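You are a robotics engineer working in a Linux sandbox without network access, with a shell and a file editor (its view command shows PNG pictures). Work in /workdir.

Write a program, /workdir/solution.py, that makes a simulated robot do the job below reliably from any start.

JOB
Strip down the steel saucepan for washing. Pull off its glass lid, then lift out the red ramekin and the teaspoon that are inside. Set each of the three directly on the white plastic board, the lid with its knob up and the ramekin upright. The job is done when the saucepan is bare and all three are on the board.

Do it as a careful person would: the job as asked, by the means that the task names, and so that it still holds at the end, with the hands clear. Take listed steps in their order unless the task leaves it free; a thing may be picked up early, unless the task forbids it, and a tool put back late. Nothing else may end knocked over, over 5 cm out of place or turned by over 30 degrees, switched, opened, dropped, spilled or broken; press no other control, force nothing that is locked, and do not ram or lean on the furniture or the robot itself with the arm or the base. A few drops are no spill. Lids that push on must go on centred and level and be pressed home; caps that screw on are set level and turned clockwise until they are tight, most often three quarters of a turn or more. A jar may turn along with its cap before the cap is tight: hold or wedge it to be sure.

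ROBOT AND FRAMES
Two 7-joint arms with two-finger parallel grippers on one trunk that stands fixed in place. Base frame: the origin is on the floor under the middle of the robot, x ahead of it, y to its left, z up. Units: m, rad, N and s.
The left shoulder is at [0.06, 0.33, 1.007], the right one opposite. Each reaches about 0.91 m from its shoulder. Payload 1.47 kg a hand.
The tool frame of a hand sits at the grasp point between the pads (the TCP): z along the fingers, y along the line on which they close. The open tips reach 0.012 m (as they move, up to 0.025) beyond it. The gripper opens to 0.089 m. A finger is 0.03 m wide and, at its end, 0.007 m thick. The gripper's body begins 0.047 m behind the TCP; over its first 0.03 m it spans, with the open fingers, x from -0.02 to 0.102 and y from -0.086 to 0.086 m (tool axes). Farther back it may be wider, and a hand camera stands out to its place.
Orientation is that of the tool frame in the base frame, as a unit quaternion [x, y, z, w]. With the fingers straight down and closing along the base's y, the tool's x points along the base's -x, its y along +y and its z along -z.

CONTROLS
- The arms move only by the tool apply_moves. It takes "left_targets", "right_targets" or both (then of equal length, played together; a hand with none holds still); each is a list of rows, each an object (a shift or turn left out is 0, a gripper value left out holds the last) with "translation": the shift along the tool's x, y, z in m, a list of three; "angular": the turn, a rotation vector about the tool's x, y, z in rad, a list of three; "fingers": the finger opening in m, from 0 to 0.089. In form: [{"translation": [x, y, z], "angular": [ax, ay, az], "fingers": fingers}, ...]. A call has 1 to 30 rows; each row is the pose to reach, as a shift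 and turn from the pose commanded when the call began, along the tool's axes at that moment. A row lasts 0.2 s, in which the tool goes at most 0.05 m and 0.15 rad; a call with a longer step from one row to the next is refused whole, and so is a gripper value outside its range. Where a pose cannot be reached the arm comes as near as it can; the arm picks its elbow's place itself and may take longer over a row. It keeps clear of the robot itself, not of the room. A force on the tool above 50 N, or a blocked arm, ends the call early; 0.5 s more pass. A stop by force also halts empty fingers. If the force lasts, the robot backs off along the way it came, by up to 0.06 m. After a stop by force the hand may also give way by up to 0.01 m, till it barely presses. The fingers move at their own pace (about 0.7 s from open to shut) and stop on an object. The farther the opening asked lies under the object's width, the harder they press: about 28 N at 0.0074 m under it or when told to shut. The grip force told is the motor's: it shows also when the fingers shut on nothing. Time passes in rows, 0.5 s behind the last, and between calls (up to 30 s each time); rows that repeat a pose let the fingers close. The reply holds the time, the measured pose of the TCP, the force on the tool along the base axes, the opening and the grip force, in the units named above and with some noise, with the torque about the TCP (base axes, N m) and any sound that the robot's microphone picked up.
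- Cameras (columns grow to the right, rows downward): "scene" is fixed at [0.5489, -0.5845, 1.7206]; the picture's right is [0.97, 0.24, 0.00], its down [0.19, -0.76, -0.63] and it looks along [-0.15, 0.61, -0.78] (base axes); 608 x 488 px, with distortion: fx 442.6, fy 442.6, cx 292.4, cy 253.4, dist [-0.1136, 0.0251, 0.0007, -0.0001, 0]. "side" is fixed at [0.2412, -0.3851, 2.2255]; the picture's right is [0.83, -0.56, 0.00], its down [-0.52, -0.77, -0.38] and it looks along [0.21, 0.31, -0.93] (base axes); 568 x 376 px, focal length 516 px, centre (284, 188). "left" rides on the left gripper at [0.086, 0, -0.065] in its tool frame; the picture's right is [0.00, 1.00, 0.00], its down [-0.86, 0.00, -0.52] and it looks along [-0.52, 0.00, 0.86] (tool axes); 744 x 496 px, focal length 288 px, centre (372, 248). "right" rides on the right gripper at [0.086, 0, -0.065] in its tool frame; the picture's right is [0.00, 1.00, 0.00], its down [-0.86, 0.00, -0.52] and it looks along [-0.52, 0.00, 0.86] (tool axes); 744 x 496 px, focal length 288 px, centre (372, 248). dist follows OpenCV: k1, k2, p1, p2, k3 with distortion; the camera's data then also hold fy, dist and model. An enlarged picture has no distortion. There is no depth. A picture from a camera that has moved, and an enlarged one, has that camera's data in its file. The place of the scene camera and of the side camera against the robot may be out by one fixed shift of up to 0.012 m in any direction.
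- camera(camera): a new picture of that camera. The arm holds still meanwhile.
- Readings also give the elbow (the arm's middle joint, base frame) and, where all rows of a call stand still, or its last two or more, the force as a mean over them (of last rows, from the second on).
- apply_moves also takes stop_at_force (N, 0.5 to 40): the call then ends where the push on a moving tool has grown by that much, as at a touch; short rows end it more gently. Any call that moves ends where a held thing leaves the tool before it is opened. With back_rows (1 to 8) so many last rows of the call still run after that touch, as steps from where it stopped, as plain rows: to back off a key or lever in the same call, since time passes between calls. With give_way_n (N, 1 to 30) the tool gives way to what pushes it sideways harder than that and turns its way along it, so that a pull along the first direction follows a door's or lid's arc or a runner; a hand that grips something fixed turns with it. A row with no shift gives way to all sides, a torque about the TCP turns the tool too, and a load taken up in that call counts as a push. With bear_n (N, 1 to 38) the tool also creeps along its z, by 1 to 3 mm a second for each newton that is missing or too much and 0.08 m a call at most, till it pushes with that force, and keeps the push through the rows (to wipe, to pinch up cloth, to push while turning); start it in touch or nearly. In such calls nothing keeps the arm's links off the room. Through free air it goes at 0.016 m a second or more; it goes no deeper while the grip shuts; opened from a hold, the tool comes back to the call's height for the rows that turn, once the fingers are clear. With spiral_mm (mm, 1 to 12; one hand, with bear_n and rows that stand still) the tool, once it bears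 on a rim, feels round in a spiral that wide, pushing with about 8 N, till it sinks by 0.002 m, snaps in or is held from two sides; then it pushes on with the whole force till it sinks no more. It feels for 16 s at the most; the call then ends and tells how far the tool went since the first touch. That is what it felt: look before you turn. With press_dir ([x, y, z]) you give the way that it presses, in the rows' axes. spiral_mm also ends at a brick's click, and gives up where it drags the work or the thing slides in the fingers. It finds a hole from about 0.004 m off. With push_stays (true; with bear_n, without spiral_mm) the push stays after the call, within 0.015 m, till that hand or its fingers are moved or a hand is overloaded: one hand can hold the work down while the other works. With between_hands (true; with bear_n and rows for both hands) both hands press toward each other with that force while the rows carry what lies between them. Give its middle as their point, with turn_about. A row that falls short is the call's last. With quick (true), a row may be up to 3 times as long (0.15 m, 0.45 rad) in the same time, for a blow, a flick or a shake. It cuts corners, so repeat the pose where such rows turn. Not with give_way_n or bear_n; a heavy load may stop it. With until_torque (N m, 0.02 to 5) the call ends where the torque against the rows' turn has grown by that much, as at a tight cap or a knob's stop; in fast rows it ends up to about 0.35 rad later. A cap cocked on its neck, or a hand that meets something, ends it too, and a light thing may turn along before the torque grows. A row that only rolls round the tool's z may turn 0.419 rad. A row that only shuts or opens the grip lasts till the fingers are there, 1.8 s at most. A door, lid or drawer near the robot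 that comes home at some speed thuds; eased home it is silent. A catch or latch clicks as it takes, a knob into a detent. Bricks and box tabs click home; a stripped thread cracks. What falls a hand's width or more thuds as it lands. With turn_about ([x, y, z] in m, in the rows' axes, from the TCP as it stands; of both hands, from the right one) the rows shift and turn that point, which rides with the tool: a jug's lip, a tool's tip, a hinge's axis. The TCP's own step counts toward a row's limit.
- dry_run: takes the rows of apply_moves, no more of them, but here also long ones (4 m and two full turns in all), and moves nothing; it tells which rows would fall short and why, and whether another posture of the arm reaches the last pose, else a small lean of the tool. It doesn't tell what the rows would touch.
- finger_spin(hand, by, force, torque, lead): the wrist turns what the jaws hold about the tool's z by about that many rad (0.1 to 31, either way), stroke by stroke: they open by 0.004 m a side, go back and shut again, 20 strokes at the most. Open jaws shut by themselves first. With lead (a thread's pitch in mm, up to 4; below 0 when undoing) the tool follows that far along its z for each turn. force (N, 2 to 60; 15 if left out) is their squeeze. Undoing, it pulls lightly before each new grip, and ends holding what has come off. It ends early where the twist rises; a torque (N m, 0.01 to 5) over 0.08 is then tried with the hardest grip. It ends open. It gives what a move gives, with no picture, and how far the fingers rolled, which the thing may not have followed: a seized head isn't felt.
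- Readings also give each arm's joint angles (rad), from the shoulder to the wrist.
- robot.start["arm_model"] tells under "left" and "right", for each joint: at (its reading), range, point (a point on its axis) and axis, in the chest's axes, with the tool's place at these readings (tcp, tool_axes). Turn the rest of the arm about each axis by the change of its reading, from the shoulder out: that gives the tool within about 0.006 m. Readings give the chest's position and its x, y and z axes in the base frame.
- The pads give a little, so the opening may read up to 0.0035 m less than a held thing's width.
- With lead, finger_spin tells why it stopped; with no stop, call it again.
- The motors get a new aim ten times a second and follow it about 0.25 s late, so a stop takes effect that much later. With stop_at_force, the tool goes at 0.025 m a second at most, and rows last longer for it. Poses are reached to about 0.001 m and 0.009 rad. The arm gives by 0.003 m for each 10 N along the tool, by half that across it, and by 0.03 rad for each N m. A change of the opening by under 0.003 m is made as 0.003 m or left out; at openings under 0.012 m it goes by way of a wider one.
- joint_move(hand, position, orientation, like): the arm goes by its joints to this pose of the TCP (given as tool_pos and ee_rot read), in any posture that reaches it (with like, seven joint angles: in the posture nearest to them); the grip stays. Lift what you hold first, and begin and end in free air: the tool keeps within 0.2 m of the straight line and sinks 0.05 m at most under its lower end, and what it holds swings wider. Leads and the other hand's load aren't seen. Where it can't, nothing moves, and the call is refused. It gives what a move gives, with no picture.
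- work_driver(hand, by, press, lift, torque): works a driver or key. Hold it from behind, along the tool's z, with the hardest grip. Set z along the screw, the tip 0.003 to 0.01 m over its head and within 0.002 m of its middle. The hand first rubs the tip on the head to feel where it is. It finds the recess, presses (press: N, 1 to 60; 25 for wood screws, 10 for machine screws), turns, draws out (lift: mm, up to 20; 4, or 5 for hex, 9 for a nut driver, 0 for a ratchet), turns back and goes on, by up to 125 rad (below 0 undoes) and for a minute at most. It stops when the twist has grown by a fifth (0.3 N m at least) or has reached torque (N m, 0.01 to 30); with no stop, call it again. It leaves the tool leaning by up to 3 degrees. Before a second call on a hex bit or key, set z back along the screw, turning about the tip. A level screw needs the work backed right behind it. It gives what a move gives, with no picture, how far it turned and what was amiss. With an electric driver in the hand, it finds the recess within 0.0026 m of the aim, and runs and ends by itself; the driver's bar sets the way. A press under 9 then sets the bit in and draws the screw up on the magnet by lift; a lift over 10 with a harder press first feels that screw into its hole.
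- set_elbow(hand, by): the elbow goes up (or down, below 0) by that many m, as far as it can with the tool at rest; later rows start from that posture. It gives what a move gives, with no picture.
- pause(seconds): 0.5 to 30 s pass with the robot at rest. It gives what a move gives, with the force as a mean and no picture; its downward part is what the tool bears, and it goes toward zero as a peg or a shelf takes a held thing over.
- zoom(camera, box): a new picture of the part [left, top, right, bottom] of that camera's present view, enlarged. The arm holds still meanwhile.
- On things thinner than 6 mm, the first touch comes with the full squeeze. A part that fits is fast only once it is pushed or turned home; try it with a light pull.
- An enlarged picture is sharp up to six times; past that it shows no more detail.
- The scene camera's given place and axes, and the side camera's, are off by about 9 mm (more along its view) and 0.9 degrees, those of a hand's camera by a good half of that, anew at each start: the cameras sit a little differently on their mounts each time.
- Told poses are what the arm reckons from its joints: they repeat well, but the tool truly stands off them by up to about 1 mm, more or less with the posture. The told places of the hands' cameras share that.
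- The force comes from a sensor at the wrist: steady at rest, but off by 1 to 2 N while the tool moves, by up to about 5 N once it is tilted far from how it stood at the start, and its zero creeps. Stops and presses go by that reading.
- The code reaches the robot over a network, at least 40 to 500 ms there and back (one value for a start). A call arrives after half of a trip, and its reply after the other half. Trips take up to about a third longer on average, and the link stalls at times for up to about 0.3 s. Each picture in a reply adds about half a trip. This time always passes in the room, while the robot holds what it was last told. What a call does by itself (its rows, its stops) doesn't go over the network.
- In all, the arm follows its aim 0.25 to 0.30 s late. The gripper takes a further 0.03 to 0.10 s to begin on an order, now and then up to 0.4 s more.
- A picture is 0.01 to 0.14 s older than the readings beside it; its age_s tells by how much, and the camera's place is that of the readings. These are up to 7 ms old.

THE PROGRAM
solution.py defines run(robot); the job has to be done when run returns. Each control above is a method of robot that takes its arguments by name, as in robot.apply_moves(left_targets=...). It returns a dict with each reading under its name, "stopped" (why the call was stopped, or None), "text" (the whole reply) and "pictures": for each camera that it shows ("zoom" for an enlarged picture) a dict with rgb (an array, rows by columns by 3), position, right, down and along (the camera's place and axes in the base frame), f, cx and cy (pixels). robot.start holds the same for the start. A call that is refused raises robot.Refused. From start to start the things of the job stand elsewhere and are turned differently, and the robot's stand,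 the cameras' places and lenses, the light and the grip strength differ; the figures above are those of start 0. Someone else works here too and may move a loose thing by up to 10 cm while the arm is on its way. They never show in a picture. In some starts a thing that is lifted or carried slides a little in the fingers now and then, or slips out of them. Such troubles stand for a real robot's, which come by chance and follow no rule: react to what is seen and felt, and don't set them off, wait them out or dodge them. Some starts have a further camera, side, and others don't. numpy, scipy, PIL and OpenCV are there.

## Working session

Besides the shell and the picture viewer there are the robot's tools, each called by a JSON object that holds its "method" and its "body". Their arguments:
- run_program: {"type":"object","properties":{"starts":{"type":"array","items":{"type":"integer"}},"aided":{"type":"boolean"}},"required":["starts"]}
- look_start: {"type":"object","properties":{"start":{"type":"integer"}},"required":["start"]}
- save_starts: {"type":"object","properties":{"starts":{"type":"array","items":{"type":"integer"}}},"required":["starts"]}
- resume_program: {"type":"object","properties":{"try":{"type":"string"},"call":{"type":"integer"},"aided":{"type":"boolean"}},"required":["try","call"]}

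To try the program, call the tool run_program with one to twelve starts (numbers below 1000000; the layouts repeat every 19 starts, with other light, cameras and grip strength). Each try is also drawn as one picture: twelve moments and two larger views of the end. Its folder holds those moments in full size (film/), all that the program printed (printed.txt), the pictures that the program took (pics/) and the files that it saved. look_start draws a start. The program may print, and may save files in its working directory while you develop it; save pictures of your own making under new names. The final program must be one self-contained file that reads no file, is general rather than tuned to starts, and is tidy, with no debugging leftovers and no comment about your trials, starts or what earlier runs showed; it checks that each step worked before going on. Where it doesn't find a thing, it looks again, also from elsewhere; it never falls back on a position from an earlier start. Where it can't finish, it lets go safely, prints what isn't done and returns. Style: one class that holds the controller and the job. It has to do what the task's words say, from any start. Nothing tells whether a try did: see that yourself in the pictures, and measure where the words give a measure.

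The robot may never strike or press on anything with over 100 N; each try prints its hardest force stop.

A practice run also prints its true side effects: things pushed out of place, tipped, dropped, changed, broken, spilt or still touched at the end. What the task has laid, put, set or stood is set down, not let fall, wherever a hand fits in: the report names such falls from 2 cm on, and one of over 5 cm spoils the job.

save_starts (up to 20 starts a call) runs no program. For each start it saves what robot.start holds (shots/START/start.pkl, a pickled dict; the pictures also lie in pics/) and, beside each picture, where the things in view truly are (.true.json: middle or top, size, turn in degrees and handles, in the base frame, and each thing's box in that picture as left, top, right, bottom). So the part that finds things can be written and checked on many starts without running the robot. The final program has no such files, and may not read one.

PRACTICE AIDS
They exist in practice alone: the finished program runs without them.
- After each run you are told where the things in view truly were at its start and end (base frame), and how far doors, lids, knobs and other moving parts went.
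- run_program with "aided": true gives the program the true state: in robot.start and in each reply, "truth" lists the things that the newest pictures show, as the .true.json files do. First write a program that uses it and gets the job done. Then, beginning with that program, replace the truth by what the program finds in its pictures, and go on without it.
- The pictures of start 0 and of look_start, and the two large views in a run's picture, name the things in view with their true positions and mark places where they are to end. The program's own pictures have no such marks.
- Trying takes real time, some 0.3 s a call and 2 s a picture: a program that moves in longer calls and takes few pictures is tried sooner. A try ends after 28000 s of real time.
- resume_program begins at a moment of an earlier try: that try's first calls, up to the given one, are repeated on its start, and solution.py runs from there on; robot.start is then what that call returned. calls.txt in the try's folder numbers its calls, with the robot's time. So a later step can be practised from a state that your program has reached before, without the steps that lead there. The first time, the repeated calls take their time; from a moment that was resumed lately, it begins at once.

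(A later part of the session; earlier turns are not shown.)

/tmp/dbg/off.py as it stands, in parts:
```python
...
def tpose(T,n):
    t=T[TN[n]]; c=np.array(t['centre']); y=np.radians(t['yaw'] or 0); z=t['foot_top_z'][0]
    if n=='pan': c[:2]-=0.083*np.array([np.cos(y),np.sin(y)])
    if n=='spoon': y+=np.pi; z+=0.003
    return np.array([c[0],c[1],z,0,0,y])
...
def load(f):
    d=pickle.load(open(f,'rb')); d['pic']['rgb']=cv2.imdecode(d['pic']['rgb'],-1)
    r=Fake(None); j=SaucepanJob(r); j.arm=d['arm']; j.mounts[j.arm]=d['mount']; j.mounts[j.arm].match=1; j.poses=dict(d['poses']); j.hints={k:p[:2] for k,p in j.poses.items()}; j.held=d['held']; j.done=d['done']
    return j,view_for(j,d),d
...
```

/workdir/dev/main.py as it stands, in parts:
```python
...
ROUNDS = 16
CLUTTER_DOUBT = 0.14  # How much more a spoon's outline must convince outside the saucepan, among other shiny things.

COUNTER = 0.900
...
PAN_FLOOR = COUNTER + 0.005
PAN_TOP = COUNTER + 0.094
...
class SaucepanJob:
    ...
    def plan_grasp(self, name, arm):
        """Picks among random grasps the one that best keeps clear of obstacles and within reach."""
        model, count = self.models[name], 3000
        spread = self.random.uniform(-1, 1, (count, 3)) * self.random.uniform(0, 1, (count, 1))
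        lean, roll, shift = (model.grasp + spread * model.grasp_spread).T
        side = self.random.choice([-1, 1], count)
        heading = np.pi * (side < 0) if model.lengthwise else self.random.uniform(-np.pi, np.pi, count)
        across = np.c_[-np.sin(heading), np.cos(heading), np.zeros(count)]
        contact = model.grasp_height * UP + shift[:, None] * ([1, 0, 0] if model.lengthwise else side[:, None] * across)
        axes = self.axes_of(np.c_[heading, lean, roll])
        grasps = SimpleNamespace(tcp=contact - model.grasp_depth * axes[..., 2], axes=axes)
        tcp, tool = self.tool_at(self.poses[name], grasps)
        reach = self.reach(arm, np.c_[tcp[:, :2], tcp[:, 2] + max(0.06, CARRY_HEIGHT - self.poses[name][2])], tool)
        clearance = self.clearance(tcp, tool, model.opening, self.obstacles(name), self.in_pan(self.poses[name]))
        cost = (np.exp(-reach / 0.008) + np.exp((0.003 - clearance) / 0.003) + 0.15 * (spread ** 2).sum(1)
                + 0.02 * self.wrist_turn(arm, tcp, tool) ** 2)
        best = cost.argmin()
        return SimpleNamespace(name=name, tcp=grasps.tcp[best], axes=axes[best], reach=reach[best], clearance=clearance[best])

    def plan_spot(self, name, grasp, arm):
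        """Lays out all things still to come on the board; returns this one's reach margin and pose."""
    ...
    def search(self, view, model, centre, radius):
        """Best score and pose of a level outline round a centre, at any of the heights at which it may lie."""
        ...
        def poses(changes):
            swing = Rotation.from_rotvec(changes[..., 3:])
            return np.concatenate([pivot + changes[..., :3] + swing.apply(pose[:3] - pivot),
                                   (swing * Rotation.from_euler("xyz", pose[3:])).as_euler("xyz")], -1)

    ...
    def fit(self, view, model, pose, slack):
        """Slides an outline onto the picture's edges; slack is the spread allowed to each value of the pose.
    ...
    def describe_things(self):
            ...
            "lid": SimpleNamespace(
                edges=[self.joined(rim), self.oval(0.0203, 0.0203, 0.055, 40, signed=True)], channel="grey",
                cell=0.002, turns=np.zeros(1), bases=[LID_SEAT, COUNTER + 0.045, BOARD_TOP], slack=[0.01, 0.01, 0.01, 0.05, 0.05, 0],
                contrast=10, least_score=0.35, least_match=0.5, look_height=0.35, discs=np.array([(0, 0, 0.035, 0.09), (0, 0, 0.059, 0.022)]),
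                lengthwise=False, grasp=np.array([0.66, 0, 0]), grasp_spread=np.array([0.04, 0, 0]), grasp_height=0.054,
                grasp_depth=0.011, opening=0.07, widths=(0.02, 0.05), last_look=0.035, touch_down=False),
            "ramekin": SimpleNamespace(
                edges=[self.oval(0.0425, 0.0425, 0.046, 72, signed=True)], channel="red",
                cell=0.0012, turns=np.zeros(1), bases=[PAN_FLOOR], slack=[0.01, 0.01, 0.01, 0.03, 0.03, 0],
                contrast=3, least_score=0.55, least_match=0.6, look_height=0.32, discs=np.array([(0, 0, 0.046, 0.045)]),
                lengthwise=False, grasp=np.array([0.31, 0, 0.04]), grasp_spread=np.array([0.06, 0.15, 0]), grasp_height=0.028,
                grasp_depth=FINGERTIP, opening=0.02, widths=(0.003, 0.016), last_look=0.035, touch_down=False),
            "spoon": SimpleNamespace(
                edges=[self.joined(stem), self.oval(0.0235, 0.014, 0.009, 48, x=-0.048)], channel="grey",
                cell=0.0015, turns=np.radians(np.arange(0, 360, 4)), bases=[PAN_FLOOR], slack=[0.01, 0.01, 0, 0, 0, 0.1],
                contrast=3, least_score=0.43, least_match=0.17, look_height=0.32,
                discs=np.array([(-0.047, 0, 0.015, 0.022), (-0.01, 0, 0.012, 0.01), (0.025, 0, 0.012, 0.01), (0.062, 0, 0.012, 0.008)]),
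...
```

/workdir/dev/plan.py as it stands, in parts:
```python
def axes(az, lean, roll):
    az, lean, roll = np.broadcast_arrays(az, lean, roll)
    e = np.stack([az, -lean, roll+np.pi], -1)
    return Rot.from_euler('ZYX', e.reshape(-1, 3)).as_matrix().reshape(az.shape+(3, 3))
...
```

View /workdir/runs/023_start12/film.png

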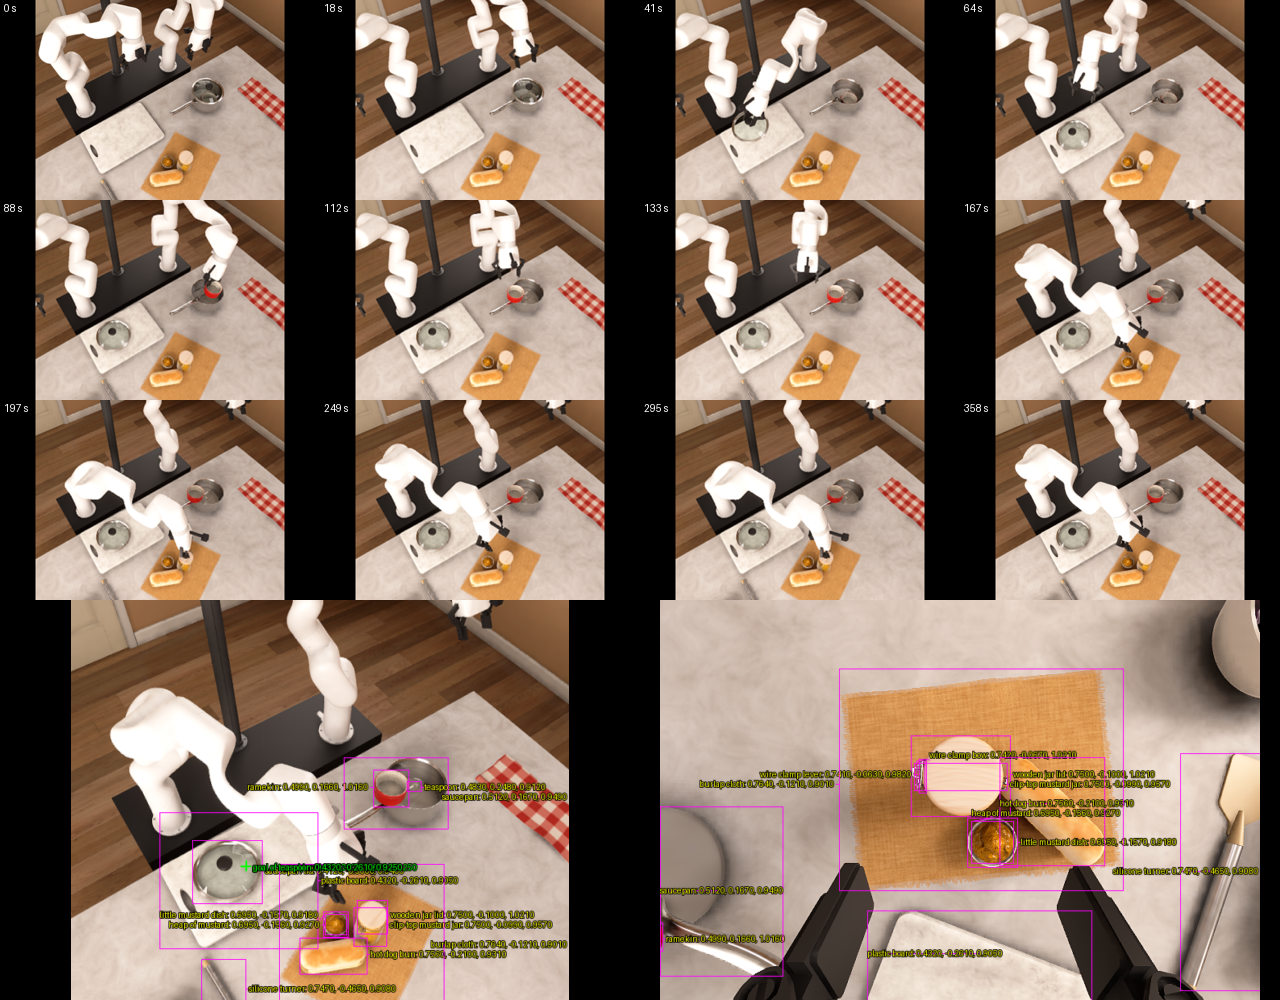

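```bash
cd /workdir; sed -n 120,230p runs/023_start12/log.txt | cut -c1-170 | grep -v "joint\|snap"; cat dev/wrap.py
```

```text
 123.2 #65 detect ramekin False score 0.22 [ 0.3494 -0.3977  0.905 ]
 125.9 #67 detect ramekin False score 0.23 [ 0.3494 -0.3941  0.905 ]
 128.8 #69 detect ramekin False score 0.22 [ 0.3494 -0.4013  0.905 ]
 132.2 #71 detect ramekin False score 0.26 [0.564  0.0384 0.905 ]
 134.1 #73 detect ramekin False score 0.26 [0.576 0.12  0.905]
 136.9 #75 detect ramekin False score 0.26 [0.5736 0.1404 0.905 ]
 139.5 #77 follow pan False match 0.08 [0.5121 0.2504 0.9    0.     0.     4.7019] err 
 139.5 #77 detect pan False score 0.45 [0.5091 0.2534 0.9   ]
 139.5 #77 detect ramekin False score 0.33 [0.5784 0.2028 0.905 ]
 142.5 #79 follow pan True match 0.19 [0.5099 0.2514 0.9    0.     0.     1.5784] err [-2  1  0]
 142.5 #79 detect pan True score 0.49 [0.5091 0.2534 0.9   ]
 142.5 #79 detect ramekin False score 0.32 [0.5772 0.1968 0.905 ]
 144.9 #81 follow pan True match 0.22 [0.5107 0.2503 0.9    0.     0.     1.5803] err [-1  0  0]
 144.9 #81 detect pan True score 0.45 [0.5099 0.2514 0.9   ]
 144.9 #81 detect ramekin False score 0.31 [0.5196 0.1392 0.905 ]
 149.3 #83 detect ramekin False score 0.26 [ 0.3528 -0.402   0.905 ]
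 151.2 #85 detect ramekin False score 0.24 [ 0.3528 -0.3984  0.905 ]
 154.2 #87 detect ramekin False score 0.25 [ 0.3528 -0.4056  0.905 ]
 157.4 #89 follow ramekin True match 0.69 [ 0.7757 -0.1389  0.9149  0.      0.      0.    ] err [ 277 -305  -78]
 157.4 #89 detect ramekin True score 0.82 [ 0.7804 -0.1452  0.905 ]
 159.8 #91 follow ramekin True match 0.72 [ 0.7538 -0.1081  0.9225  0.      0.      0.    ] err [ 255 -274  -70]
 159.8 #91 detect ramekin True score 0.72 [ 0.7565 -0.1113  0.905 ]
 159.8 #91 grasp ramekin right [-9. 19.  2.] [-0.0138 -0.0394  0.0507] reach 0.029 clear 0.192
 159.8 #91 spot ramekin right reach 0.105 [ 0.3695 -0.1519  0.9115  0.      0.     -0.5616] on board [0.1041 0.0658] 0.3s
 159.8 #91 EVENT arm switch
 167.0 #94 follow ramekin True match 0.80 [ 0.7548 -0.098   0.9234  0.      0.      0.    ] err [ 256 -264  -70]
 167.0 #94 detect ramekin True score 0.65 [ 0.7586 -0.0985  0.905 ]
 167.0 #94 grasp ramekin right [-12.  18.   2.] [-0.0159 -0.0384  0.0508] reach 0.024 clear 0.199
 170.0 #95    apply r 6 [0.7384, -0.1368, 1.0602] F [-0.1, 0.7, 0.8] w 0.0889 q [0.4, 0.6, -0.1, 1.0, -0.1, 1.2, 0.5]  
 170.0 #96 detect ramekin False score 0.30 [ 0.7284 -0.0776  0.905 ]
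 170.0 #96 follow ramekin False match 0.20 [ 0.7548 -0.098   0.9234  0.      0.      0.    ] err 
 172.1 #97    apply r 2 [0.7386, -0.1363, 1.0895] F [-0.4, 0.1, 0.4] w 0.0889 q [0.4, 0.7, -0.1, 0.9, -0.1, 1.3, 0.5]  
 173.4 #98    apply r 2 [0.6846, -0.1522, 1.127] F [0.2, 0.3, -0.1] w 0.0889 q [0.4, 0.4, -0.1, 1.2, -0.1, 1.3, 0.5]  
 173.4 #98 EVENT pick failed ramekin
 176.2 #100 follow board True match 0.68 [ 0.4289 -0.2631  0.9     0.      0.      1.5328] err [-3 -2  0]
 176.2 #100 detect board True score 0.93 [ 0.427  -0.2625  0.9   ]
 176.2 #100 follow lid True match 0.77 [ 0.4103 -0.3005  0.9107  0.      0.      0.    ] err [-2 -1  0]
 176.2 #100 detect lid True score 0.70 [ 0.4112 -0.301   0.9115]
 180.3 #102 follow ramekin True match 0.85 [ 0.7549 -0.1004  0.9227  0.      0.      0.    ] err [ 256 -266  -70]
 180.3 #102 detect ramekin True score 0.73 [ 0.7584 -0.1016  0.905 ]
 180.3 #102 grasp ramekin right [-6. 19.  3.] [-0.0117 -0.0402  0.0507] reach 0.027 clear 0.198
 180.3 #102 spot ramekin right reach 0.127 [ 0.365  -0.1532  0.9115  0.      0.      1.5433] on board [0.1074 0.0681] 0.3s
 180.3 #102 grasp ramekin right [-9. 19.  2.] [-0.0142 -0.0389  0.0507] reach 0.026 clear 0.199
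 184.2 #103    apply r 6 [0.7415, -0.1387, 1.0603] F [-0.2, 0.4, 0.4] w 0.0889 q [0.4, 0.6, -0.1, 1.0, -0.1, 1.2, 0.5]  
 184.2 #104 detect ramekin False score 0.29 [ 0.7261 -0.08    0.905 ]
 184.2 #104 follow ramekin False match 0.21 [ 0.7549 -0.1004  0.9227  0.      0.      0.    ] err 
 186.3 #105    apply r 2 [0.7417, -0.1388, 1.0905] F [-0.1, 0.6, -0.1] w 0.0889 q [0.4, 0.7, -0.1, 0.9, -0.1, 1.3, 0.5]  
 187.8 #106    apply r 2 [0.6868, -0.1533, 1.1295] F [-0.2, 0.1, 0.3] w 0.0889 q [0.4, 0.4, -0.1, 1.2, -0.1, 1.3, 0.5]  
 187.8 #106 EVENT pick failed ramekin
 190.6 #108 follow board True match 0.88 [ 0.4294 -0.2629  0.9     0.      0.      1.5296] err [-3 -2  0]
 190.6 #108 detect board True score 0.94 [ 0.4289 -0.2631  0.9   ]
 190.6 #108 follow lid True match 0.74 [ 0.41   -0.3005  0.9112  0.      0.      0.    ] err [-2  0  0]
 190.6 #108 detect lid True score 0.70 [ 0.4103 -0.3005  0.9115]
 194.1 #110 follow ramekin True match 0.84 [ 0.7547 -0.0995  0.9229  0.      0.      0.    ] err [ 256 -265  -70]
 194.1 #110 detect ramekin True score 0.65 [ 0.7585 -0.1004  0.905 ]
 194.1 #110 grasp ramekin right [55. 19. -2.] [-0.0379  0.0172  0.0507] reach 0.025 clear 0.202
 194.1 #110 spot ramekin right reach 0.192 [ 0.3662 -0.1541  0.9115  0.      0.      0.0134] on board [0.1061 0.0676] 0.2s
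 194.1 #110 grasp ramekin right [43. 19. -3.] [-0.0337  0.0247  0.0507] reach 0.027 clear 0.212
 197.2 #111    apply r 5 [0.721, -0.0745, 1.0597] F [-0.5, 0.4, -0.1] w 0.0889 q [0.3, 0.6, 0.1, 1.0, 0.0, 1.2, -0.4]  
 197.2 #112 detect ramekin False score 0.35 [ 0.7355 -0.1367  0.905 ]
 197.2 #112 follow ramekin False match 0.13 [ 0.7547 -0.0995  0.9229  0.      0.      0.    ] err 
 199.4 #113    apply r 2 [0.7206, -0.0749, 1.0901] F [-0.2, 0.0, 0.3] w 0.0889 q [0.3, 0.7, 0.1, 0.9, 0.0, 1.3, -0.4]  
 200.7 #114    apply r 2 [0.6673, -0.0941, 1.1286] F [-0.1, 1.0, -0.3] w 0.0889 q [0.3, 0.4, 0.1, 1.2, 0.0, 1.3, -0.4]  
 200.7 #114 EVENT pick failed ramekin
 203.3 #116 follow board True match 0.83 [ 0.4298 -0.263   0.9     0.      0.      1.531 ] err [-2 -2  0]
 203.3 #116 detect board True score 0.94 [ 0.4294 -0.2629  0.9   ]
 203.3 #116 follow lid True match 0.75 [ 0.4105 -0.3004  0.9108  0.      0.      0.    ] err [-1  0  0]
 203.3 #116 detect lid True score 0.69 [ 0.41   -0.3005  0.9115]


# ---------------- development wrapper
import pickle, time, traceback
TN = {'lid': 'saucepan lid', 'ramekin': 'ramekin', 'spoon': 'teaspoon', 'board': 'plastic board', 'pan': 'saucepan'}
def tpose(T, n):
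    t = T[TN[n]]; c = np.array(t['centre']); y = np.radians(t['yaw'] or 0); z = t['foot_top_z'][0]
    if n == 'pan': c[:2] -= 0.083*np.array([np.cos(y), np.sin(y)])
    if n == 'spoon': y += np.pi; z += 0.003
    return np.array([c[0], c[1], z, 0, 0, y])
class Proxy:
    def __init__(s, r):
        s.r, s.start, s.Refused, s.truth, s.f, s.t, s.n, s.events = r, r.start, r.Refused, {}, open('log.txt', 'w'), 0, 0, []
        s.note(r.start)
    def log(s, *a):
        with np.printoptions(precision=4, suppress=True, linewidth=200): print('%6.1f #%d' % (s.t, s.n), *a, file=s.f, flush=True)
    def event(s, e): s.events.append(e); s.log('EVENT', e)
    def note(s, o):
        s.t = o.get('time', s.t); s.fresh = set()
        for t in o.get('truth') or []: s.truth[t['name']] = t; s.fresh.add(t['name'])
    def __getattr__(s, k):
        def call(**kw):
            s.n += 1
            try: o = getattr(s.r, k)(**kw)
            except s.Refused as e: s.event('refused %s %s' % (k, str(e)[:150])); raise
            s.note(o)
            if k == 'camera': s.pic = o['pictures'][kw['camera']]
            else:
                h = kw.get('hand') or ('left' if 'left_targets' in kw else 'right')
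                ex = [l for l in o['text'].split('\n') if l and not l.startswith(('left', 'right', 'time', 'chest', 'stopped', 'truth'))]
                s.log('  ', k[:5], h[0], len(kw.get(h+'_targets', [])), o[h+'_tool_pos'], 'F', np.round(o[h+'_force'], 1).tolist(), 'w', o[h+'_grip_width'], 'q', np.round(o[h+'_joint angles'], 1).tolist(), (o['stopped'] or '')[11:60], str(ex)[:200] if ex else '')
                if o['stopped'] and 'as much as was asked' not in o['stopped']: s.event('stop:'+o['stopped'][-30:])
                if 'thud' in o['text']: s.event('thud')
            return o
        return call
class Dev(SaucepanJob):
    k = 0
    def snap(s):
        import sys
        v = super().snap(); s.k += 1; tag = sys._getframe(1).f_code.co_name
        if tag == 'look': tag = 'look_'+str(sys._getframe(2).f_locals.get('name'))
        else: L = sys._getframe(1).f_locals; tag += '_%s%s' % (L.get('name'), '_late' if L.get('rise', 1) <= 0 or (tag == 'set_down' and 'view' in L) else '')
        r = s.robot; pic = dict(r.pic); pic['rgb'] = cv2.imencode('.png', pic['rgb'])[1]
        pickle.dump({'pic': pic, 'truth': dict(r.truth), 'fresh': r.fresh, 'read': {k: v for k, v in s.state.items() if k not in ('pictures', 'truth')}, 'arm': s.arm, 'mount': s.mounts[s.arm],
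                     'poses': dict(s.poses), 'held': s.held, 'done': set(s.done)}, open('%02d_%s.pkl' % (s.k, tag), 'wb'))
        r.log('snap', s.k, tag, 'cal %.2f' % s.mounts[s.arm].match); return v
    def search(s, *a):
        r = super().search(*a); s.score = r[0]; s.found = r[1]; return r
    def fit(s, *a, **k):
        r = super().fit(*a, **k); s.match = r[1]; return r
    def detect(s, view, name, c, rad):
        ok = super().detect(view, name, c, rad); s.robot.log('detect', name, ok, 'score %.2f' % s.score, s.found[:3]); return ok
    def follow(s, view, name, pose=None):
        ok = super().follow(view, name, pose); r = s.robot; e = ''
        if ok and TN[name] in r.fresh: e = np.round((s.poses[name]-tpose(r.truth, name))[:3]*1000).astype(int)
        r.log('follow', name, ok, 'match %.2f' % s.match, s.poses.get(name), 'err', e); return ok
    def measure_hold(s, view, name):
        a = s.held_pose(); s.match = -1; super().measure_hold(view, name); b = s.held_pose(); t = s.robot.truth.get(TN[name], {})
        s.robot.log('hold', name, 'match %.2f' % s.match, 'shift', np.round((b-a)[:3]*1000), 'tilt %.1f' % np.degrees(np.hypot(*b[3:5])), 'true', t.get('tilt'), np.round((b[:2]-t['centre'][:2])*1000) if t else '')
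    def plan_grasp(s, name, arm):
        g = super().plan_grasp(name, arm); s.robot.log('grasp', name, arm, np.round(np.degrees(s.attitude_of(s.tool_at(s.poses[name], g)[1]))), g.tcp, 'reach %.3f clear %.3f' % (g.reach, g.clearance)); return g
    def plan_spot(s, name, g, arm):
        t = time.time(); r = super().plan_spot(name, g, arm); s.robot.log('spot', name, arm, 'reach %.3f' % r[0], r[1], 'on board', s.local(r[1][:3], s.poses['board'])[:2], '%.1fs' % (time.time()-t)); return r
    def note_litter(s, v):
        super().note_litter(v)
        if len(s.litter): s.robot.event('litter %d' % len(s.litter))
    def pick(s, name):
        ok = super().pick(name)
        if not ok: s.robot.event('pick failed '+name)
        return ok
    def board_has_moved(s, v):
        s.match = -1; r = super().board_has_moved(v); s.robot.log('board moved', r, 'match %.2f' % s.match); return r
    def set_down(s, name, spot, wary):
        ok = super().set_down(name, spot, wary)
        s.robot.log('set_down', name, ok, s.held_pose())
        if not ok: s.robot.event('set_down failed '+name)
        return ok
    def park(s, arm):
        if arm == 'left': s.robot.event('arm switch')
        super().park(arm)
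def run(robot):
    p = Proxy(robot)
    try: Dev(p).run()
    except Exception: print(traceback.format_exc()[-700:])
    print('t', p.t, p.events)
```

```bash
cd /workdir; cat dev/off.py; cat /tmp/stats.py; ls runs | sed 's/_start.*//' | sort | uniq -c | tr '\n' ' '
```

```text
import sys,pickle,time,glob; sys.path.insert(0,'/workdir/dev')
from main import *
np.set_printoptions(precision=1,suppress=True,linewidth=220)
TN={'lid':'saucepan lid','ramekin':'ramekin','spoon':'teaspoon','board':'plastic board','pan':'saucepan'}
def tpose(T,n):
    t=T[TN[n]]; c=np.array(t['centre']); y=np.radians(t['yaw'] or 0); z=t['foot_top_z'][0]
    if n=='pan': c[:2]-=0.083*np.array([np.cos(y),np.sin(y)])
    if n=='spoon': y+=np.pi; z+=0.003
    return np.array([c[0],c[1],z,0,0,y])
class Fake:
    class Refused(Exception): pass
    def __init__(s,start): s.start=start; s.pic=None
    def camera(s,camera): return {'pictures':{camera:s.pic}}
def job_for(st):
    s=pickle.load(open(f'/workdir/shots/{st}/start.pkl','rb')); r=Fake(s); j=SaucepanJob(r); r.pic=s['pictures']['left']; j.snap(); return j
def view_for(j,d):
    j.state=d['read']; j.robot.pic=d['pic']; return j.snap()
def load(f):
    d=pickle.load(open(f,'rb')); d['pic']['rgb']=cv2.imdecode(d['pic']['rgb'],-1)
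    r=Fake(None); j=SaucepanJob(r); j.arm=d['arm']; j.mounts[j.arm]=d['mount']; j.mounts[j.arm].match=1; j.poses=dict(d['poses']); j.hints={k:p[:2] for k,p in j.poses.items()}; j.held=d['held']; j.done=d['done']
    return j,view_for(j,d),d
def sheet(ims,cols,w,out='/tmp/s.png'):
    ims=[cv2.resize(i,(w,int(w*i.shape[0]/i.shape[1])),interpolation=cv2.INTER_AREA) for i in ims]
    while len(ims)%cols: ims.append(ims[0]*0)
    cv2.imwrite(out,np.vstack([np.hstack(ims[k:k+cols]) for k in range(0,len(ims),cols)]))
import glob,re,sys,collections,numpy as np
S=collections.defaultdict(list)
for f in sum((glob.glob(f'runs/{p}_*/log.txt') for p in sys.argv[1:]),[]):
    tag=''
    for l in open(f):
        w=l.split()
        if w[2]=='snap': tag=w[4]
        elif w[2]=='detect': S[tag,w[3],'score',w[4]].append((float(w[6]),f[5:-8]))
        elif w[2]=='follow': S[tag,w[3],'match',w[4]].append((float(w[6]),f[5:-8]))
        elif w[2]=='hold' and w[3]!='spoon': S[tag,w[3],'hold',''].append((float(w[5]),f[5:-8]))
        elif w[2]=='board' and float(w[6])>=0: S[tag,'board','moved',w[4]].append((float(w[6]),f[5:-8]))
        if w[2]=='snap': S['cal','','',''].append((float(w[6]),f[5:-8]))
for k in sorted(S):
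    v=sorted(S[k]); print('%-24s %-8s %-6s %-5s n=%3d min %.2f (%s) med %.2f max %.2f'%(*k,len(v),*v[0],v[len(v)//2][0],v[-1][0]))
      1 002       1 003       1 004       1 005       8 006       1 008      10 009       1 010       1 011       8 012       2 013       6 014      12 015      12 021       8 022       5 023 
```

```bash
cd /workdir; cat > /tmp/t20.py <<'E'
import sys; sys.path.insert(0,'/workdir/dev')
from off import *
import collections
np.set_printoptions(precision=2)
fs=sorted(f for p in ('014','015','022','023') for f in glob.glob(f'/workdir/runs/{p}_*/*ramekin*.pkl') if 'set_down' not in f)
print(len(fs))
R=collections.defaultdict(list)
for f in fs:
    j,v,d=load(f)
    if 'ramekin' not in d['truth'] : continue
    tp=tpose(d['truth'],'ramekin'); m=j.models['ramekin']; m.bases=[PAN_FLOOR,PAN_TOP]
    tag=f.split('/')[-1][3:-4]
    odd='023_start12' in f and int(f.split('/')[-1][:2])>12
    if odd and int(f.split('/')[-1][:2])>37: continue
    r,g,b=np.moveaxis(v.rgb,2,0)
    out=[]
    for ch,img in (('old',v.red),('new',255*(r-2*g+b)/(r+g+40))):
        v.red=img
        if odd:
            c=(v.position+v.axes[2]*(COUNTER-v.position[2])/v.axes[2][2])[:2]
        else: c=tp[:2]+[0.01,-0.01]
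        s,p=j.search(v,m,c,0.16 if 'look' in tag else 0.11)
        if 'late' in tag: p=j.poses['ramekin']
        p2,ma=j.fit(v,m,p,m.slack); e=(p2-tp)[:3]*1000
        if odd: out+=[ch,'%.2f %.2f'%(s,ma),e.round()]
        else: R[tag,ch].append([s,ma,*e,np.linalg.norm(e[:2])])
    if odd: print(f[-30:],*out)
for k in sorted(R):
    a=np.array(R[k]); print(k,len(a),'min',a.min(0),'med',np.median(a,0),'max',a.max(0))
E
python3 /tmp/t20.py
```

```text
160
23_start12/13_look_ramekin.pkl old 0.85 0.98 [-1.  1.  1.] new 0.86 0.98 [-1.  1.  1.]
23_start12/14_look_ramekin.pkl old 0.85 0.97 [-2.  1.  1.] new 0.85 0.98 [-2.  1.  1.]
23_start12/15_look_ramekin.pkl old 0.87 0.98 [0. 1. 0.] new 0.88 0.98 [0. 0. 0.]
23_start12/16_look_ramekin.pkl old 0.89 0.97 [-1.  2.  1.] new 0.89 0.97 [-1.  2.  1.]
23_start12/17_look_ramekin.pkl old 0.88 0.97 [-2.  1.  0.] new 0.91 0.97 [-2.  1.  0.]
23_start12/18_look_ramekin.pkl old 0.86 0.98 [-1.  2.  0.] new 0.87 0.98 [-1.  2.  0.]
23_start12/19_look_ramekin.pkl old 0.35 0.20 [ -91. -435.   12.] new 0.29 0.15 [ -90. -439.   10.]
23_start12/20_look_ramekin.pkl old 0.41 0.21 [ -93. -419.    9.] new 0.28 0.31 [ -88. -418.   18.]
23_start12/21_look_ramekin.pkl old 0.32 0.23 [ -89. -451.   15.] new 0.29 0.14 [ -90. -456.   10.]
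23_start12/22_look_ramekin.pkl old 0.74 0.97 [1. 0. 1.] new 0.73 0.96 [ 1. -0.  1.]
23_start12/23_look_ramekin.pkl old 0.92 0.97 [0. 1. 0.] new 0.92 0.97 [0. 1. 0.]
23_start12/24_look_ramekin.pkl old 0.36 0.25 [ -81. -342.    9.] new 0.29 0.16 [ -82. -341.   11.]
23_start12/25_look_ramekin.pkl old 0.94 0.95 [-3.  1.  1.] new 0.95 0.95 [-3.  1.  1.]
23_start12/26_look_ramekin.pkl old 0.32 0.17 [ 78.  33. -88.] new 0.24 0.11 [-23.  49. -91.]
23_start12/27_look_ramekin.pkl old 0.84 0.96 [-2.  2.  0.] new 0.87 0.96 [-2.  2.  0.]
23_start12/28_look_ramekin.pkl old 0.32 0.18 [ -83. -460.    7.] new 0.30 0.15 [ -82. -457.   11.]
23_start12/29_look_ramekin.pkl old 0.33 0.16 [ -85. -437.    5.] new 0.28 0.14 [ -83. -442.    6.]
23_start12/30_look_ramekin.pkl old 0.33 0.17 [ -83. -476.    7.] new 0.28 0.16 [ -81. -473.   13.]
23_start12/31_look_ramekin.pkl old 0.81 0.69 [ 277. -305.  -78.] new 0.23 0.18 [ 180. -319.  -89.]
23_start12/32_look_ramekin.pkl old 0.72 0.71 [ 255. -274.  -70.] new 0.33 0.29 [ 255. -276.  -76.]
23_start12/33_look_ramekin.pkl old 0.65 0.81 [ 256. -264.  -70.] new 0.32 0.28 [ 257. -265.  -77.]
tart12/34_approach_ramekin.pkl old 0.30 0.25 [ 233. -247.  -74.] new 0.23 0.15 [ 234. -254.  -90.]
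23_start12/36_look_ramekin.pkl old 0.73 0.84 [ 256. -266.  -71.] new 0.47 0.54 [ 257. -267.  -77.]
tart12/37_approach_ramekin.pkl old 0.30 0.24 [ 231. -247.  -76.] new 0.26 0.19 [ 235. -255.  -86.]
('approach_ramekin', 'new') 25 min [ 0.53  0.95 -1.61 -3.27 -0.58  0.15] med [0.97 0.98 0.29 0.18 1.28 1.61] max [ 0.98  0.99  2.38  1.97 13.26  3.31]
('approach_ramekin', 'old') 25 min [ 0.51  0.95 -1.63 -3.2  -0.46  0.22] med [0.97 0.98 0.31 0.21 1.27 1.59] max [ 0.98  0.99  2.41  1.94 13.27  3.24]
('approach_ramekin_late', 'new') 22 min [ 0.28  0.95 -1.44 -2.85 -0.47  0.07] med [ 0.72  0.98  0.09 -0.23  0.91  0.91] max [ 0.74  0.99  1.82  1.88 12.14  2.9 ]
('approach_ramekin_late', 'old') 22 min [ 0.26  0.93 -1.5  -2.81 -0.66  0.16] med [ 0.72  0.98  0.15 -0.25  0.93  0.99] max [ 0.74  0.99  1.82  1.79 12.18  2.87]
('look_ramekin', 'new') 28 min [ 0.69  0.95 -1.96 -2.91 -1.94  0.33] med [ 0.96  0.97 -0.14  0.78  0.13  1.74] max [0.98 0.99 1.99 3.11 5.28 3.51]
('look_ramekin', 'old') 28 min [ 0.67  0.95 -2.12 -2.94 -1.86  0.29] med [ 0.96  0.98 -0.24  0.75  0.39  1.78] max [0.98 0.99 2.09 3.13 5.53 3.62]
```

```bash
cd /workdir; cat > /tmp/t21.py <<'E'
import sys; sys.path.insert(0,'/workdir/dev')
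from off import *
np.set_printoptions(precision=3)
fs=sorted(f for p in ('022','023','014','015') for f in glob.glob(f'/workdir/runs/{p}_*/*approach_ramekin.pkl') if '023_start12' not in f)
for f in fs:
    j,v,d=load(f)
    tp=tpose(d['truth'],'ramekin'); m=j.models['ramekin']; m.bases=[PAN_FLOOR,PAN_TOP]
    r,g,b=np.moveaxis(v.rgb,2,0); v.red=255*(r-2*g+b)/(r+g+40)
    s,p=j.search(v,m,tp[:2],0.11); p2,ma=j.fit(v,m,p,m.slack); e=(p2-tp)[:3]*1000
    if s<0.9 or abs(e[2])>3: print(f,s,ma,e,tp,p2,d['truth']['ramekin'].get('tilt'))
E
python3 /tmp/t21.py
```

```text
Traceback (most recent call last):
  File "/tmp/t21.py", line 7, in <module>
    tp=tpose(d['truth'],'ramekin'); m=j.models['ramekin']; m.bases=[PAN_FLOOR,PAN_TOP]
  File "/workdir/dev/off.py", line 6, in tpose
    t=T[TN[n]]; c=np.array(t['centre']); y=np.radians(t['yaw'] or 0); z=t['foot_top_z'][0]
      ~^^^^^^^
KeyError: 'ramekin'
```

```bash
cd /workdir; sed -i "s/    tp=tpose/    if 'ramekin' not in d['truth']: continue\n    tp=tpose/" /tmp/t21.py; python3 /tmp/t21.py
```

```text
/workdir/runs/022_start2/14_approach_ramekin.pkl 0.6703585 0.9501073500689339 [ 0.916 -0.163 13.125] [ 0.561  0.283  0.903  0.     0.    -1.466] [ 0.562  0.283  0.916 -0.028  0.066  0.   ] 12
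/workdir/runs/022_start3/15_approach_ramekin.pkl 0.40087503 0.9855308532714844 [1.218 0.223 1.211] [ 0.403  0.026  0.9    0.     0.    -1.466] [ 0.404  0.026  0.901 -0.013 -0.027  0.   ] 0
/workdir/runs/022_start3/18_approach_ramekin.pkl 0.3988264 0.986120859781901 [1.534 0.721 1.264] [ 0.403  0.026  0.9    0.     0.    -1.466] [ 0.405  0.027  0.901 -0.01  -0.027  0.   ] 0
/workdir/runs/022_start3/21_approach_ramekin.pkl 0.5005859 0.9882231818305122 [0.202 0.456 0.435] [ 0.403  0.026  0.9    0.     0.    -1.466] [ 0.403  0.026  0.9   -0.025  0.007  0.   ] 0
/workdir/runs/022_start3/24_approach_ramekin.pkl 0.6011239 0.9852328830295138 [1.706 0.564 1.696] [ 0.403  0.026  0.9    0.     0.    -1.466] [ 0.405  0.027  0.902 -0.009 -0.028  0.   ] 0
/workdir/runs/022_start6/10_approach_ramekin.pkl 0.87197256 0.9874004125595093 [ 1.669 -0.966  1.012] [ 0.537  0.2    0.905  0.     0.    -1.571] [ 0.539  0.199  0.906 -0.01  -0.024  0.   ] 0
```

```bash
cd /workdir; python3 - <<'E'
s=open('dev/main.py').read()
a='''        return SimpleNamespace(
            rgb=rgb, grey=rgb.mean(2), red=255 * (rgb[..., 0] - rgb[..., 1]) / (rgb[..., 0] + rgb[..., 1] + 40),
'''
b='''        red, green, blue = np.moveaxis(rgb, 2, 0)
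        return SimpleNamespace(
            rgb=rgb, grey=rgb.mean(2), red=255 * (red - 2 * green + blue) / (red + green + 40),
'''
assert a in s; s=s.replace(a,b)
a='cell=0.0012, turns=np.zeros(1), bases=[PAN_FLOOR], slack'
assert a in s; s=s.replace(a,'cell=0.0012, turns=np.zeros(1), bases=[PAN_FLOOR, PAN_TOP], slack')
s=s.replace('CLUTTER_DOUBT = 0.14','CLUTTER_DOUBT = 0.12')
open('dev/main.py','w').write(s)
E
cat dev/main.py dev/wrap.py dev/drop.py > solution.py; python3 -c "import ast;ast.parse(open('solution.py').read())"
```

```text
(no output)
```

{"method": "run_program", "body": {"starts": [12,2,3,9], "aided": true}}

```text
start 12: the program ran to its end; ended at 208 s after 102 calls; force stops 0; side effects: none; picture: runs/024_start12/film.png
truly, at the start (base frame, m): saucepan lid middle [0.512, 0.25, 1.015], turned -90.0 degrees; plastic board middle [0.432, -0.261, 0.905], turned -92.0 degrees; ramekin middle [0.537, 0.25, 0.928], turned -90.0 degrees; teaspoon middle [0.483, 0.248, 0.912], turned -89.0 degrees; saucepan middle [0.512, 0.167, 0.949], turned -90.0 degrees
truly, at the end (base frame, m): saucepan lid middle [0.419, -0.304, 0.94], turned -165.0 degrees; plastic board middle [0.432, -0.261, 0.905], turned -92.0 degrees; ramekin middle [0.373, -0.153, 0.934], turned -135.0 degrees; teaspoon middle [0.519, -0.169, 0.918], turned 99.0 degrees; heap of mustard middle [0.695, -0.156, 0.927]; little mustard dish middle [0.695, -0.157, 0.918], turned -91.0 degrees; wooden jar lid middle [0.75, -0.1, 1.021], turned to -0.0 degrees (shut 0.0, open 125.0); wire clamp lever middle [0.741, -0.063, 0.982], turned to -0.0 degrees (shut 0.0, open 155.0); clip-top mustard jar middle [0.75, -0.099, 0.957], turned -76.0 degrees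; frankfurter sausage middle [0.75, -0.203, 0.927]; hot dog bun middle [0.756, -0.21, 0.931]
truly, parts that move: cutlery drawer slides from 0 (shut) to 340 (open) mm: 0 at the start, 0 to 0 on the way, 0 at the end; wooden jar lid turns from 0 (shut) to 125 (open) degrees: -0 at the start, -0 to -0 on the way, -0 at the end; utensil drawer slides from 0 (shut) to 340 (open) mm: 0 at the start, 0 to 0 on the way, 0 at the end; wire clamp lever turns from 0 (shut) to 155 (open) degrees: -0 at the start, -0 to -0 on the way, -0 at the end; wire clamp bow slides from 0 (shut) to 9 (open) mm: 1.5 at the start, 1.5 to 1.5 on the way, 1.5 at the end; wire clamp loop turns from 0 (shut) to 235 (open) degrees: -0.3 at the start, -0.3 to -0.3 on the way, -0.3 at the end; hob power key slides from 0 (shut) to 2 (open) mm: -0 at the start, -0 to -0 on the way, -0 at the end
Done: the saucepan is bare, and lid, ramekin and teaspoon are on the board.
t 206.9 ['DROP ramekin 0.2 w 0.000']

start 2: the program ran to its end; ended at 189 s after 101 calls; force stops 0; side effects: none; picture: runs/024_start2/film.png
truly, at the start (base frame, m): saucepan lid middle [0.563, 0.3, 1.015], turned -90.0 degrees; plastic board middle [0.464, -0.247, 0.905], turned -85.0 degrees; ramekin middle [0.588, 0.3, 0.928], turned -90.0 degrees; teaspoon middle [0.533, 0.298, 0.912], turned -89.0 degrees; saucepan middle [0.563, 0.217, 0.949], turned -90.0 degrees; wire clamp bow middle [0.792, -0.017, 1.021], slid to 0.0015 (shut 0.0, open 0.009); heap of mustard middle [0.745, -0.107, 0.927]
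truly, at the end (base frame, m): saucepan lid middle [0.48, -0.283, 0.94], turned -129.0 degrees; plastic board middle [0.464, -0.247, 0.905], turned -85.0 degrees; ramekin middle [0.519, -0.136, 0.934], turned 137.0 degrees; teaspoon middle [0.369, -0.161, 0.918], turned 92.0 degrees; heap of mustard middle [0.745, -0.107, 0.927]; little mustard dish middle [0.745, -0.107, 0.918], turned -91.0 degrees; wooden jar lid middle [0.8, -0.05, 1.021], turned to -0.0 degrees (shut 0.0, open 125.0)
truly, parts that move: wire clamp bow slides from 0 (shut) to 9 (open) mm: 1.5 at the start, 1.5 to 1.5 on the way, 1.5 at the end; cutlery drawer slides from 0 (shut) to 340 (open) mm: 0 at the start, 0 to 0 on the way, 0 at the end; wooden jar lid turns from 0 (shut) to 125 (open) degrees: -0 at the start, -0 to -0 on the way, -0 at the end; utensil drawer slides from 0 (shut) to 340 (open) mm: 0 at the start, 0 to 0 on the way, 0 at the end; wire clamp lever turns from 0 (shut) to 155 (open) degrees: -0 at the start, -0 to -0 on the way, -0 at the end; wire clamp loop turns from 0 (shut) to 235 (open) degrees: -0.3 at the start, -0.3 to -0.3 on the way, -0.3 at the end; hob power key slides from 0 (shut) to 2 (open) mm: -0 at the start, -0 to -0 on the way, -0 at the end
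Done: the saucepan is bare, and lid, ramekin and teaspoon are on the board.
t 188.3 ['thud', 'DROP ramekin 0.0 w 0.000']

start 3: the program ran to its end; ended at 218 s after 128 calls; force stops 0; side effects: none; picture: runs/024_start3/film.png
truly, at the start (base frame, m): saucepan lid middle [0.563, 0.25, 1.015], turned -90.0 degrees; plastic board middle [0.487, -0.183, 0.906], turned 175.0 degrees; ramekin middle [0.588, 0.25, 0.928], turned -90.0 degrees; teaspoon middle [0.533, 0.248, 0.912], turned -89.0 degrees; saucepan middle [0.563, 0.167, 0.949], turned -90.0 degrees
truly, at the end (base frame, m): saucepan lid middle [0.53, -0.2, 0.941], turned -91.0 degrees; plastic board middle [0.487, -0.183, 0.906], turned 175.0 degrees; ramekin middle [0.381, -0.237, 0.934], turned -114.0 degrees; teaspoon middle [0.409, -0.091, 0.918], turned -174.0 degrees; wire clamp bow middle [0.792, -0.067, 1.021], slid to 0.0015 (shut 0.0, open 0.009); wooden jar lid middle [0.8, -0.1, 1.021], turned to -0.0 degrees (shut 0.0, open 125.0); heap of mustard middle [0.745, -0.156, 0.927]; wire clamp loop middle [0.792, -0.068, 1.005], turned to -0.5 degrees (shut 0.0, open 235.0); little mustard dish middle [0.744, -0.157, 0.918], turned -96.0 degrees; wire clamp lever middle [0.791, -0.063, 0.982], turned to -0.0 degrees (shut 0.0, open 155.0); clip-top mustard jar middle [0.8, -0.099, 0.957], turned -76.0 degrees; utensil drawer middle [0.556, -0.2, 0.768], slid to 0.0 (shut 0.0, open 0.34); frankfurter sausage middle [0.8, -0.203, 0.927]; saucepan middle [0.562, 0.167, 0.949], turned -90.0 degrees; hot dog bun middle [0.806, -0.21, 0.931]
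truly, parts that move: cutlery drawer slides from 0 (shut) to 340 (open) mm: 0 at the start, 0 to 0 on the way, 0 at the end; wire clamp bow slides from 0 (shut) to 9 (open) mm: 1.5 at the start, 1.5 to 1.5 on the way, 1.5 at the end; wooden jar lid turns from 0 (shut) to 125 (open) degrees: -0 at the start, -0 to -0 on the way, -0 at the end; wire clamp lever turns from 0 (shut) to 155 (open) degrees: -0 at the start, -0 to -0 on the way, -0 at the end; utensil drawer slides from 0 (shut) to 340 (open) mm: 0 at the start, 0 to 0 on the way, 0 at the end; wire clamp loop turns from 0 (shut) to 235 (open) degrees: -0.5 at the start, -0.5 to -0.5 on the way, -0.5 at the end
Done: the saucepan is bare, and lid, ramekin and teaspoon are on the board.
t 217.9 ['DROP ramekin 0.55 w 0.000', 'litter 5', 'arm switch', 'stop:d pose is now the measured one', 'pick failed spoon']

start 9: the program ran to its end; ended at 134 s after 79 calls; force stops 0; side effects: ramekin was dropped, not set down; ramekin was let fall 10 cm into its place; picture: runs/024_start9/film.png
truly, at the start (base frame, m): saucepan lid middle [0.563, 0.3, 1.015], turned -90.0 degrees; plastic board middle [0.499, -0.137, 0.906], turned 179.0 degrees; ramekin middle [0.588, 0.3, 0.928], turned -90.0 degrees; teaspoon middle [0.533, 0.298, 0.912], turned -89.0 degrees; saucepan middle [0.563, 0.217, 0.949], turned -90.0 degrees
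truly, at the end (base frame, m): saucepan lid middle [0.544, -0.15, 0.941], turned -129.0 degrees; plastic board middle [0.499, -0.137, 0.906], turned 179.0 degrees; ramekin middle [0.364, -0.22, 0.934], turned -73.0 degrees; teaspoon middle [0.392, -0.104, 0.918], turned 121.0 degrees; wire clamp bow middle [0.794, -0.017, 1.021], slid to 0.0015 (shut 0.0, open 0.009); wooden jar lid middle [0.802, -0.05, 1.021], turned to -0.0 degrees (shut 0.0, open 125.0); heap of mustard middle [0.751, -0.097, 0.927]; wire clamp loop middle [0.794, -0.018, 1.005], turned to -2.0 degrees (shut 0.0, open 235.0); little mustard dish middle [0.75, -0.097, 0.918], turned -176.0 degrees; wire clamp lever middle [0.793, -0.013, 0.982], turned to -0.0 degrees (shut 0.0, open 155.0); clip-top mustard jar middle [0.801, -0.049, 0.957], turned -76.0 degrees; utensil drawer middle [0.556, -0.15, 0.768], slid to 0.0 (shut 0.0, open 0.34); frankfurter sausage middle [0.8, -0.153, 0.927]; hot dog bun middle [0.806, -0.16, 0.931]; saucepan middle [0.563, 0.217, 0.949], turned -90.0 degrees
truly, parts that move: cutlery drawer slides from 0 (shut) to 340 (open) mm: 0 at the start, 0 to 0 on the way, 0 at the end; wooden jar lid turns from 0 (shut) to 125 (open) degrees: -0 at the start, -0 to -0 on the way, -0 at the end; utensil drawer slides from 0 (shut) to 340 (open) mm: 0 at the start, 0 to 0 on the way, 0 at the end; wire clamp bow slides from 0 (shut) to 9 (open) mm: 1.5 at the start, 1.5 to 1.5 on the way, 1.5 at the end; wire clamp loop turns from 0 (shut) to 235 (open) degrees: -0.5 at the start, -2 to -0.5 on the way, -2 at the end; wire clamp lever turns from 0 (shut) to 155 (open) degrees: -0 at the start, -0 to -0 on the way, -0 at the end; hob power key slides from 0 (shut) to 2 (open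) mm: -0 at the start, -0 to -0 on the way, -0 at the end
Done: the saucepan is bare, and lid, ramekin and teaspoon are on the board.
t 133.4 ['DROP ramekin 0.95 w 0.000', 'litter 3']
```

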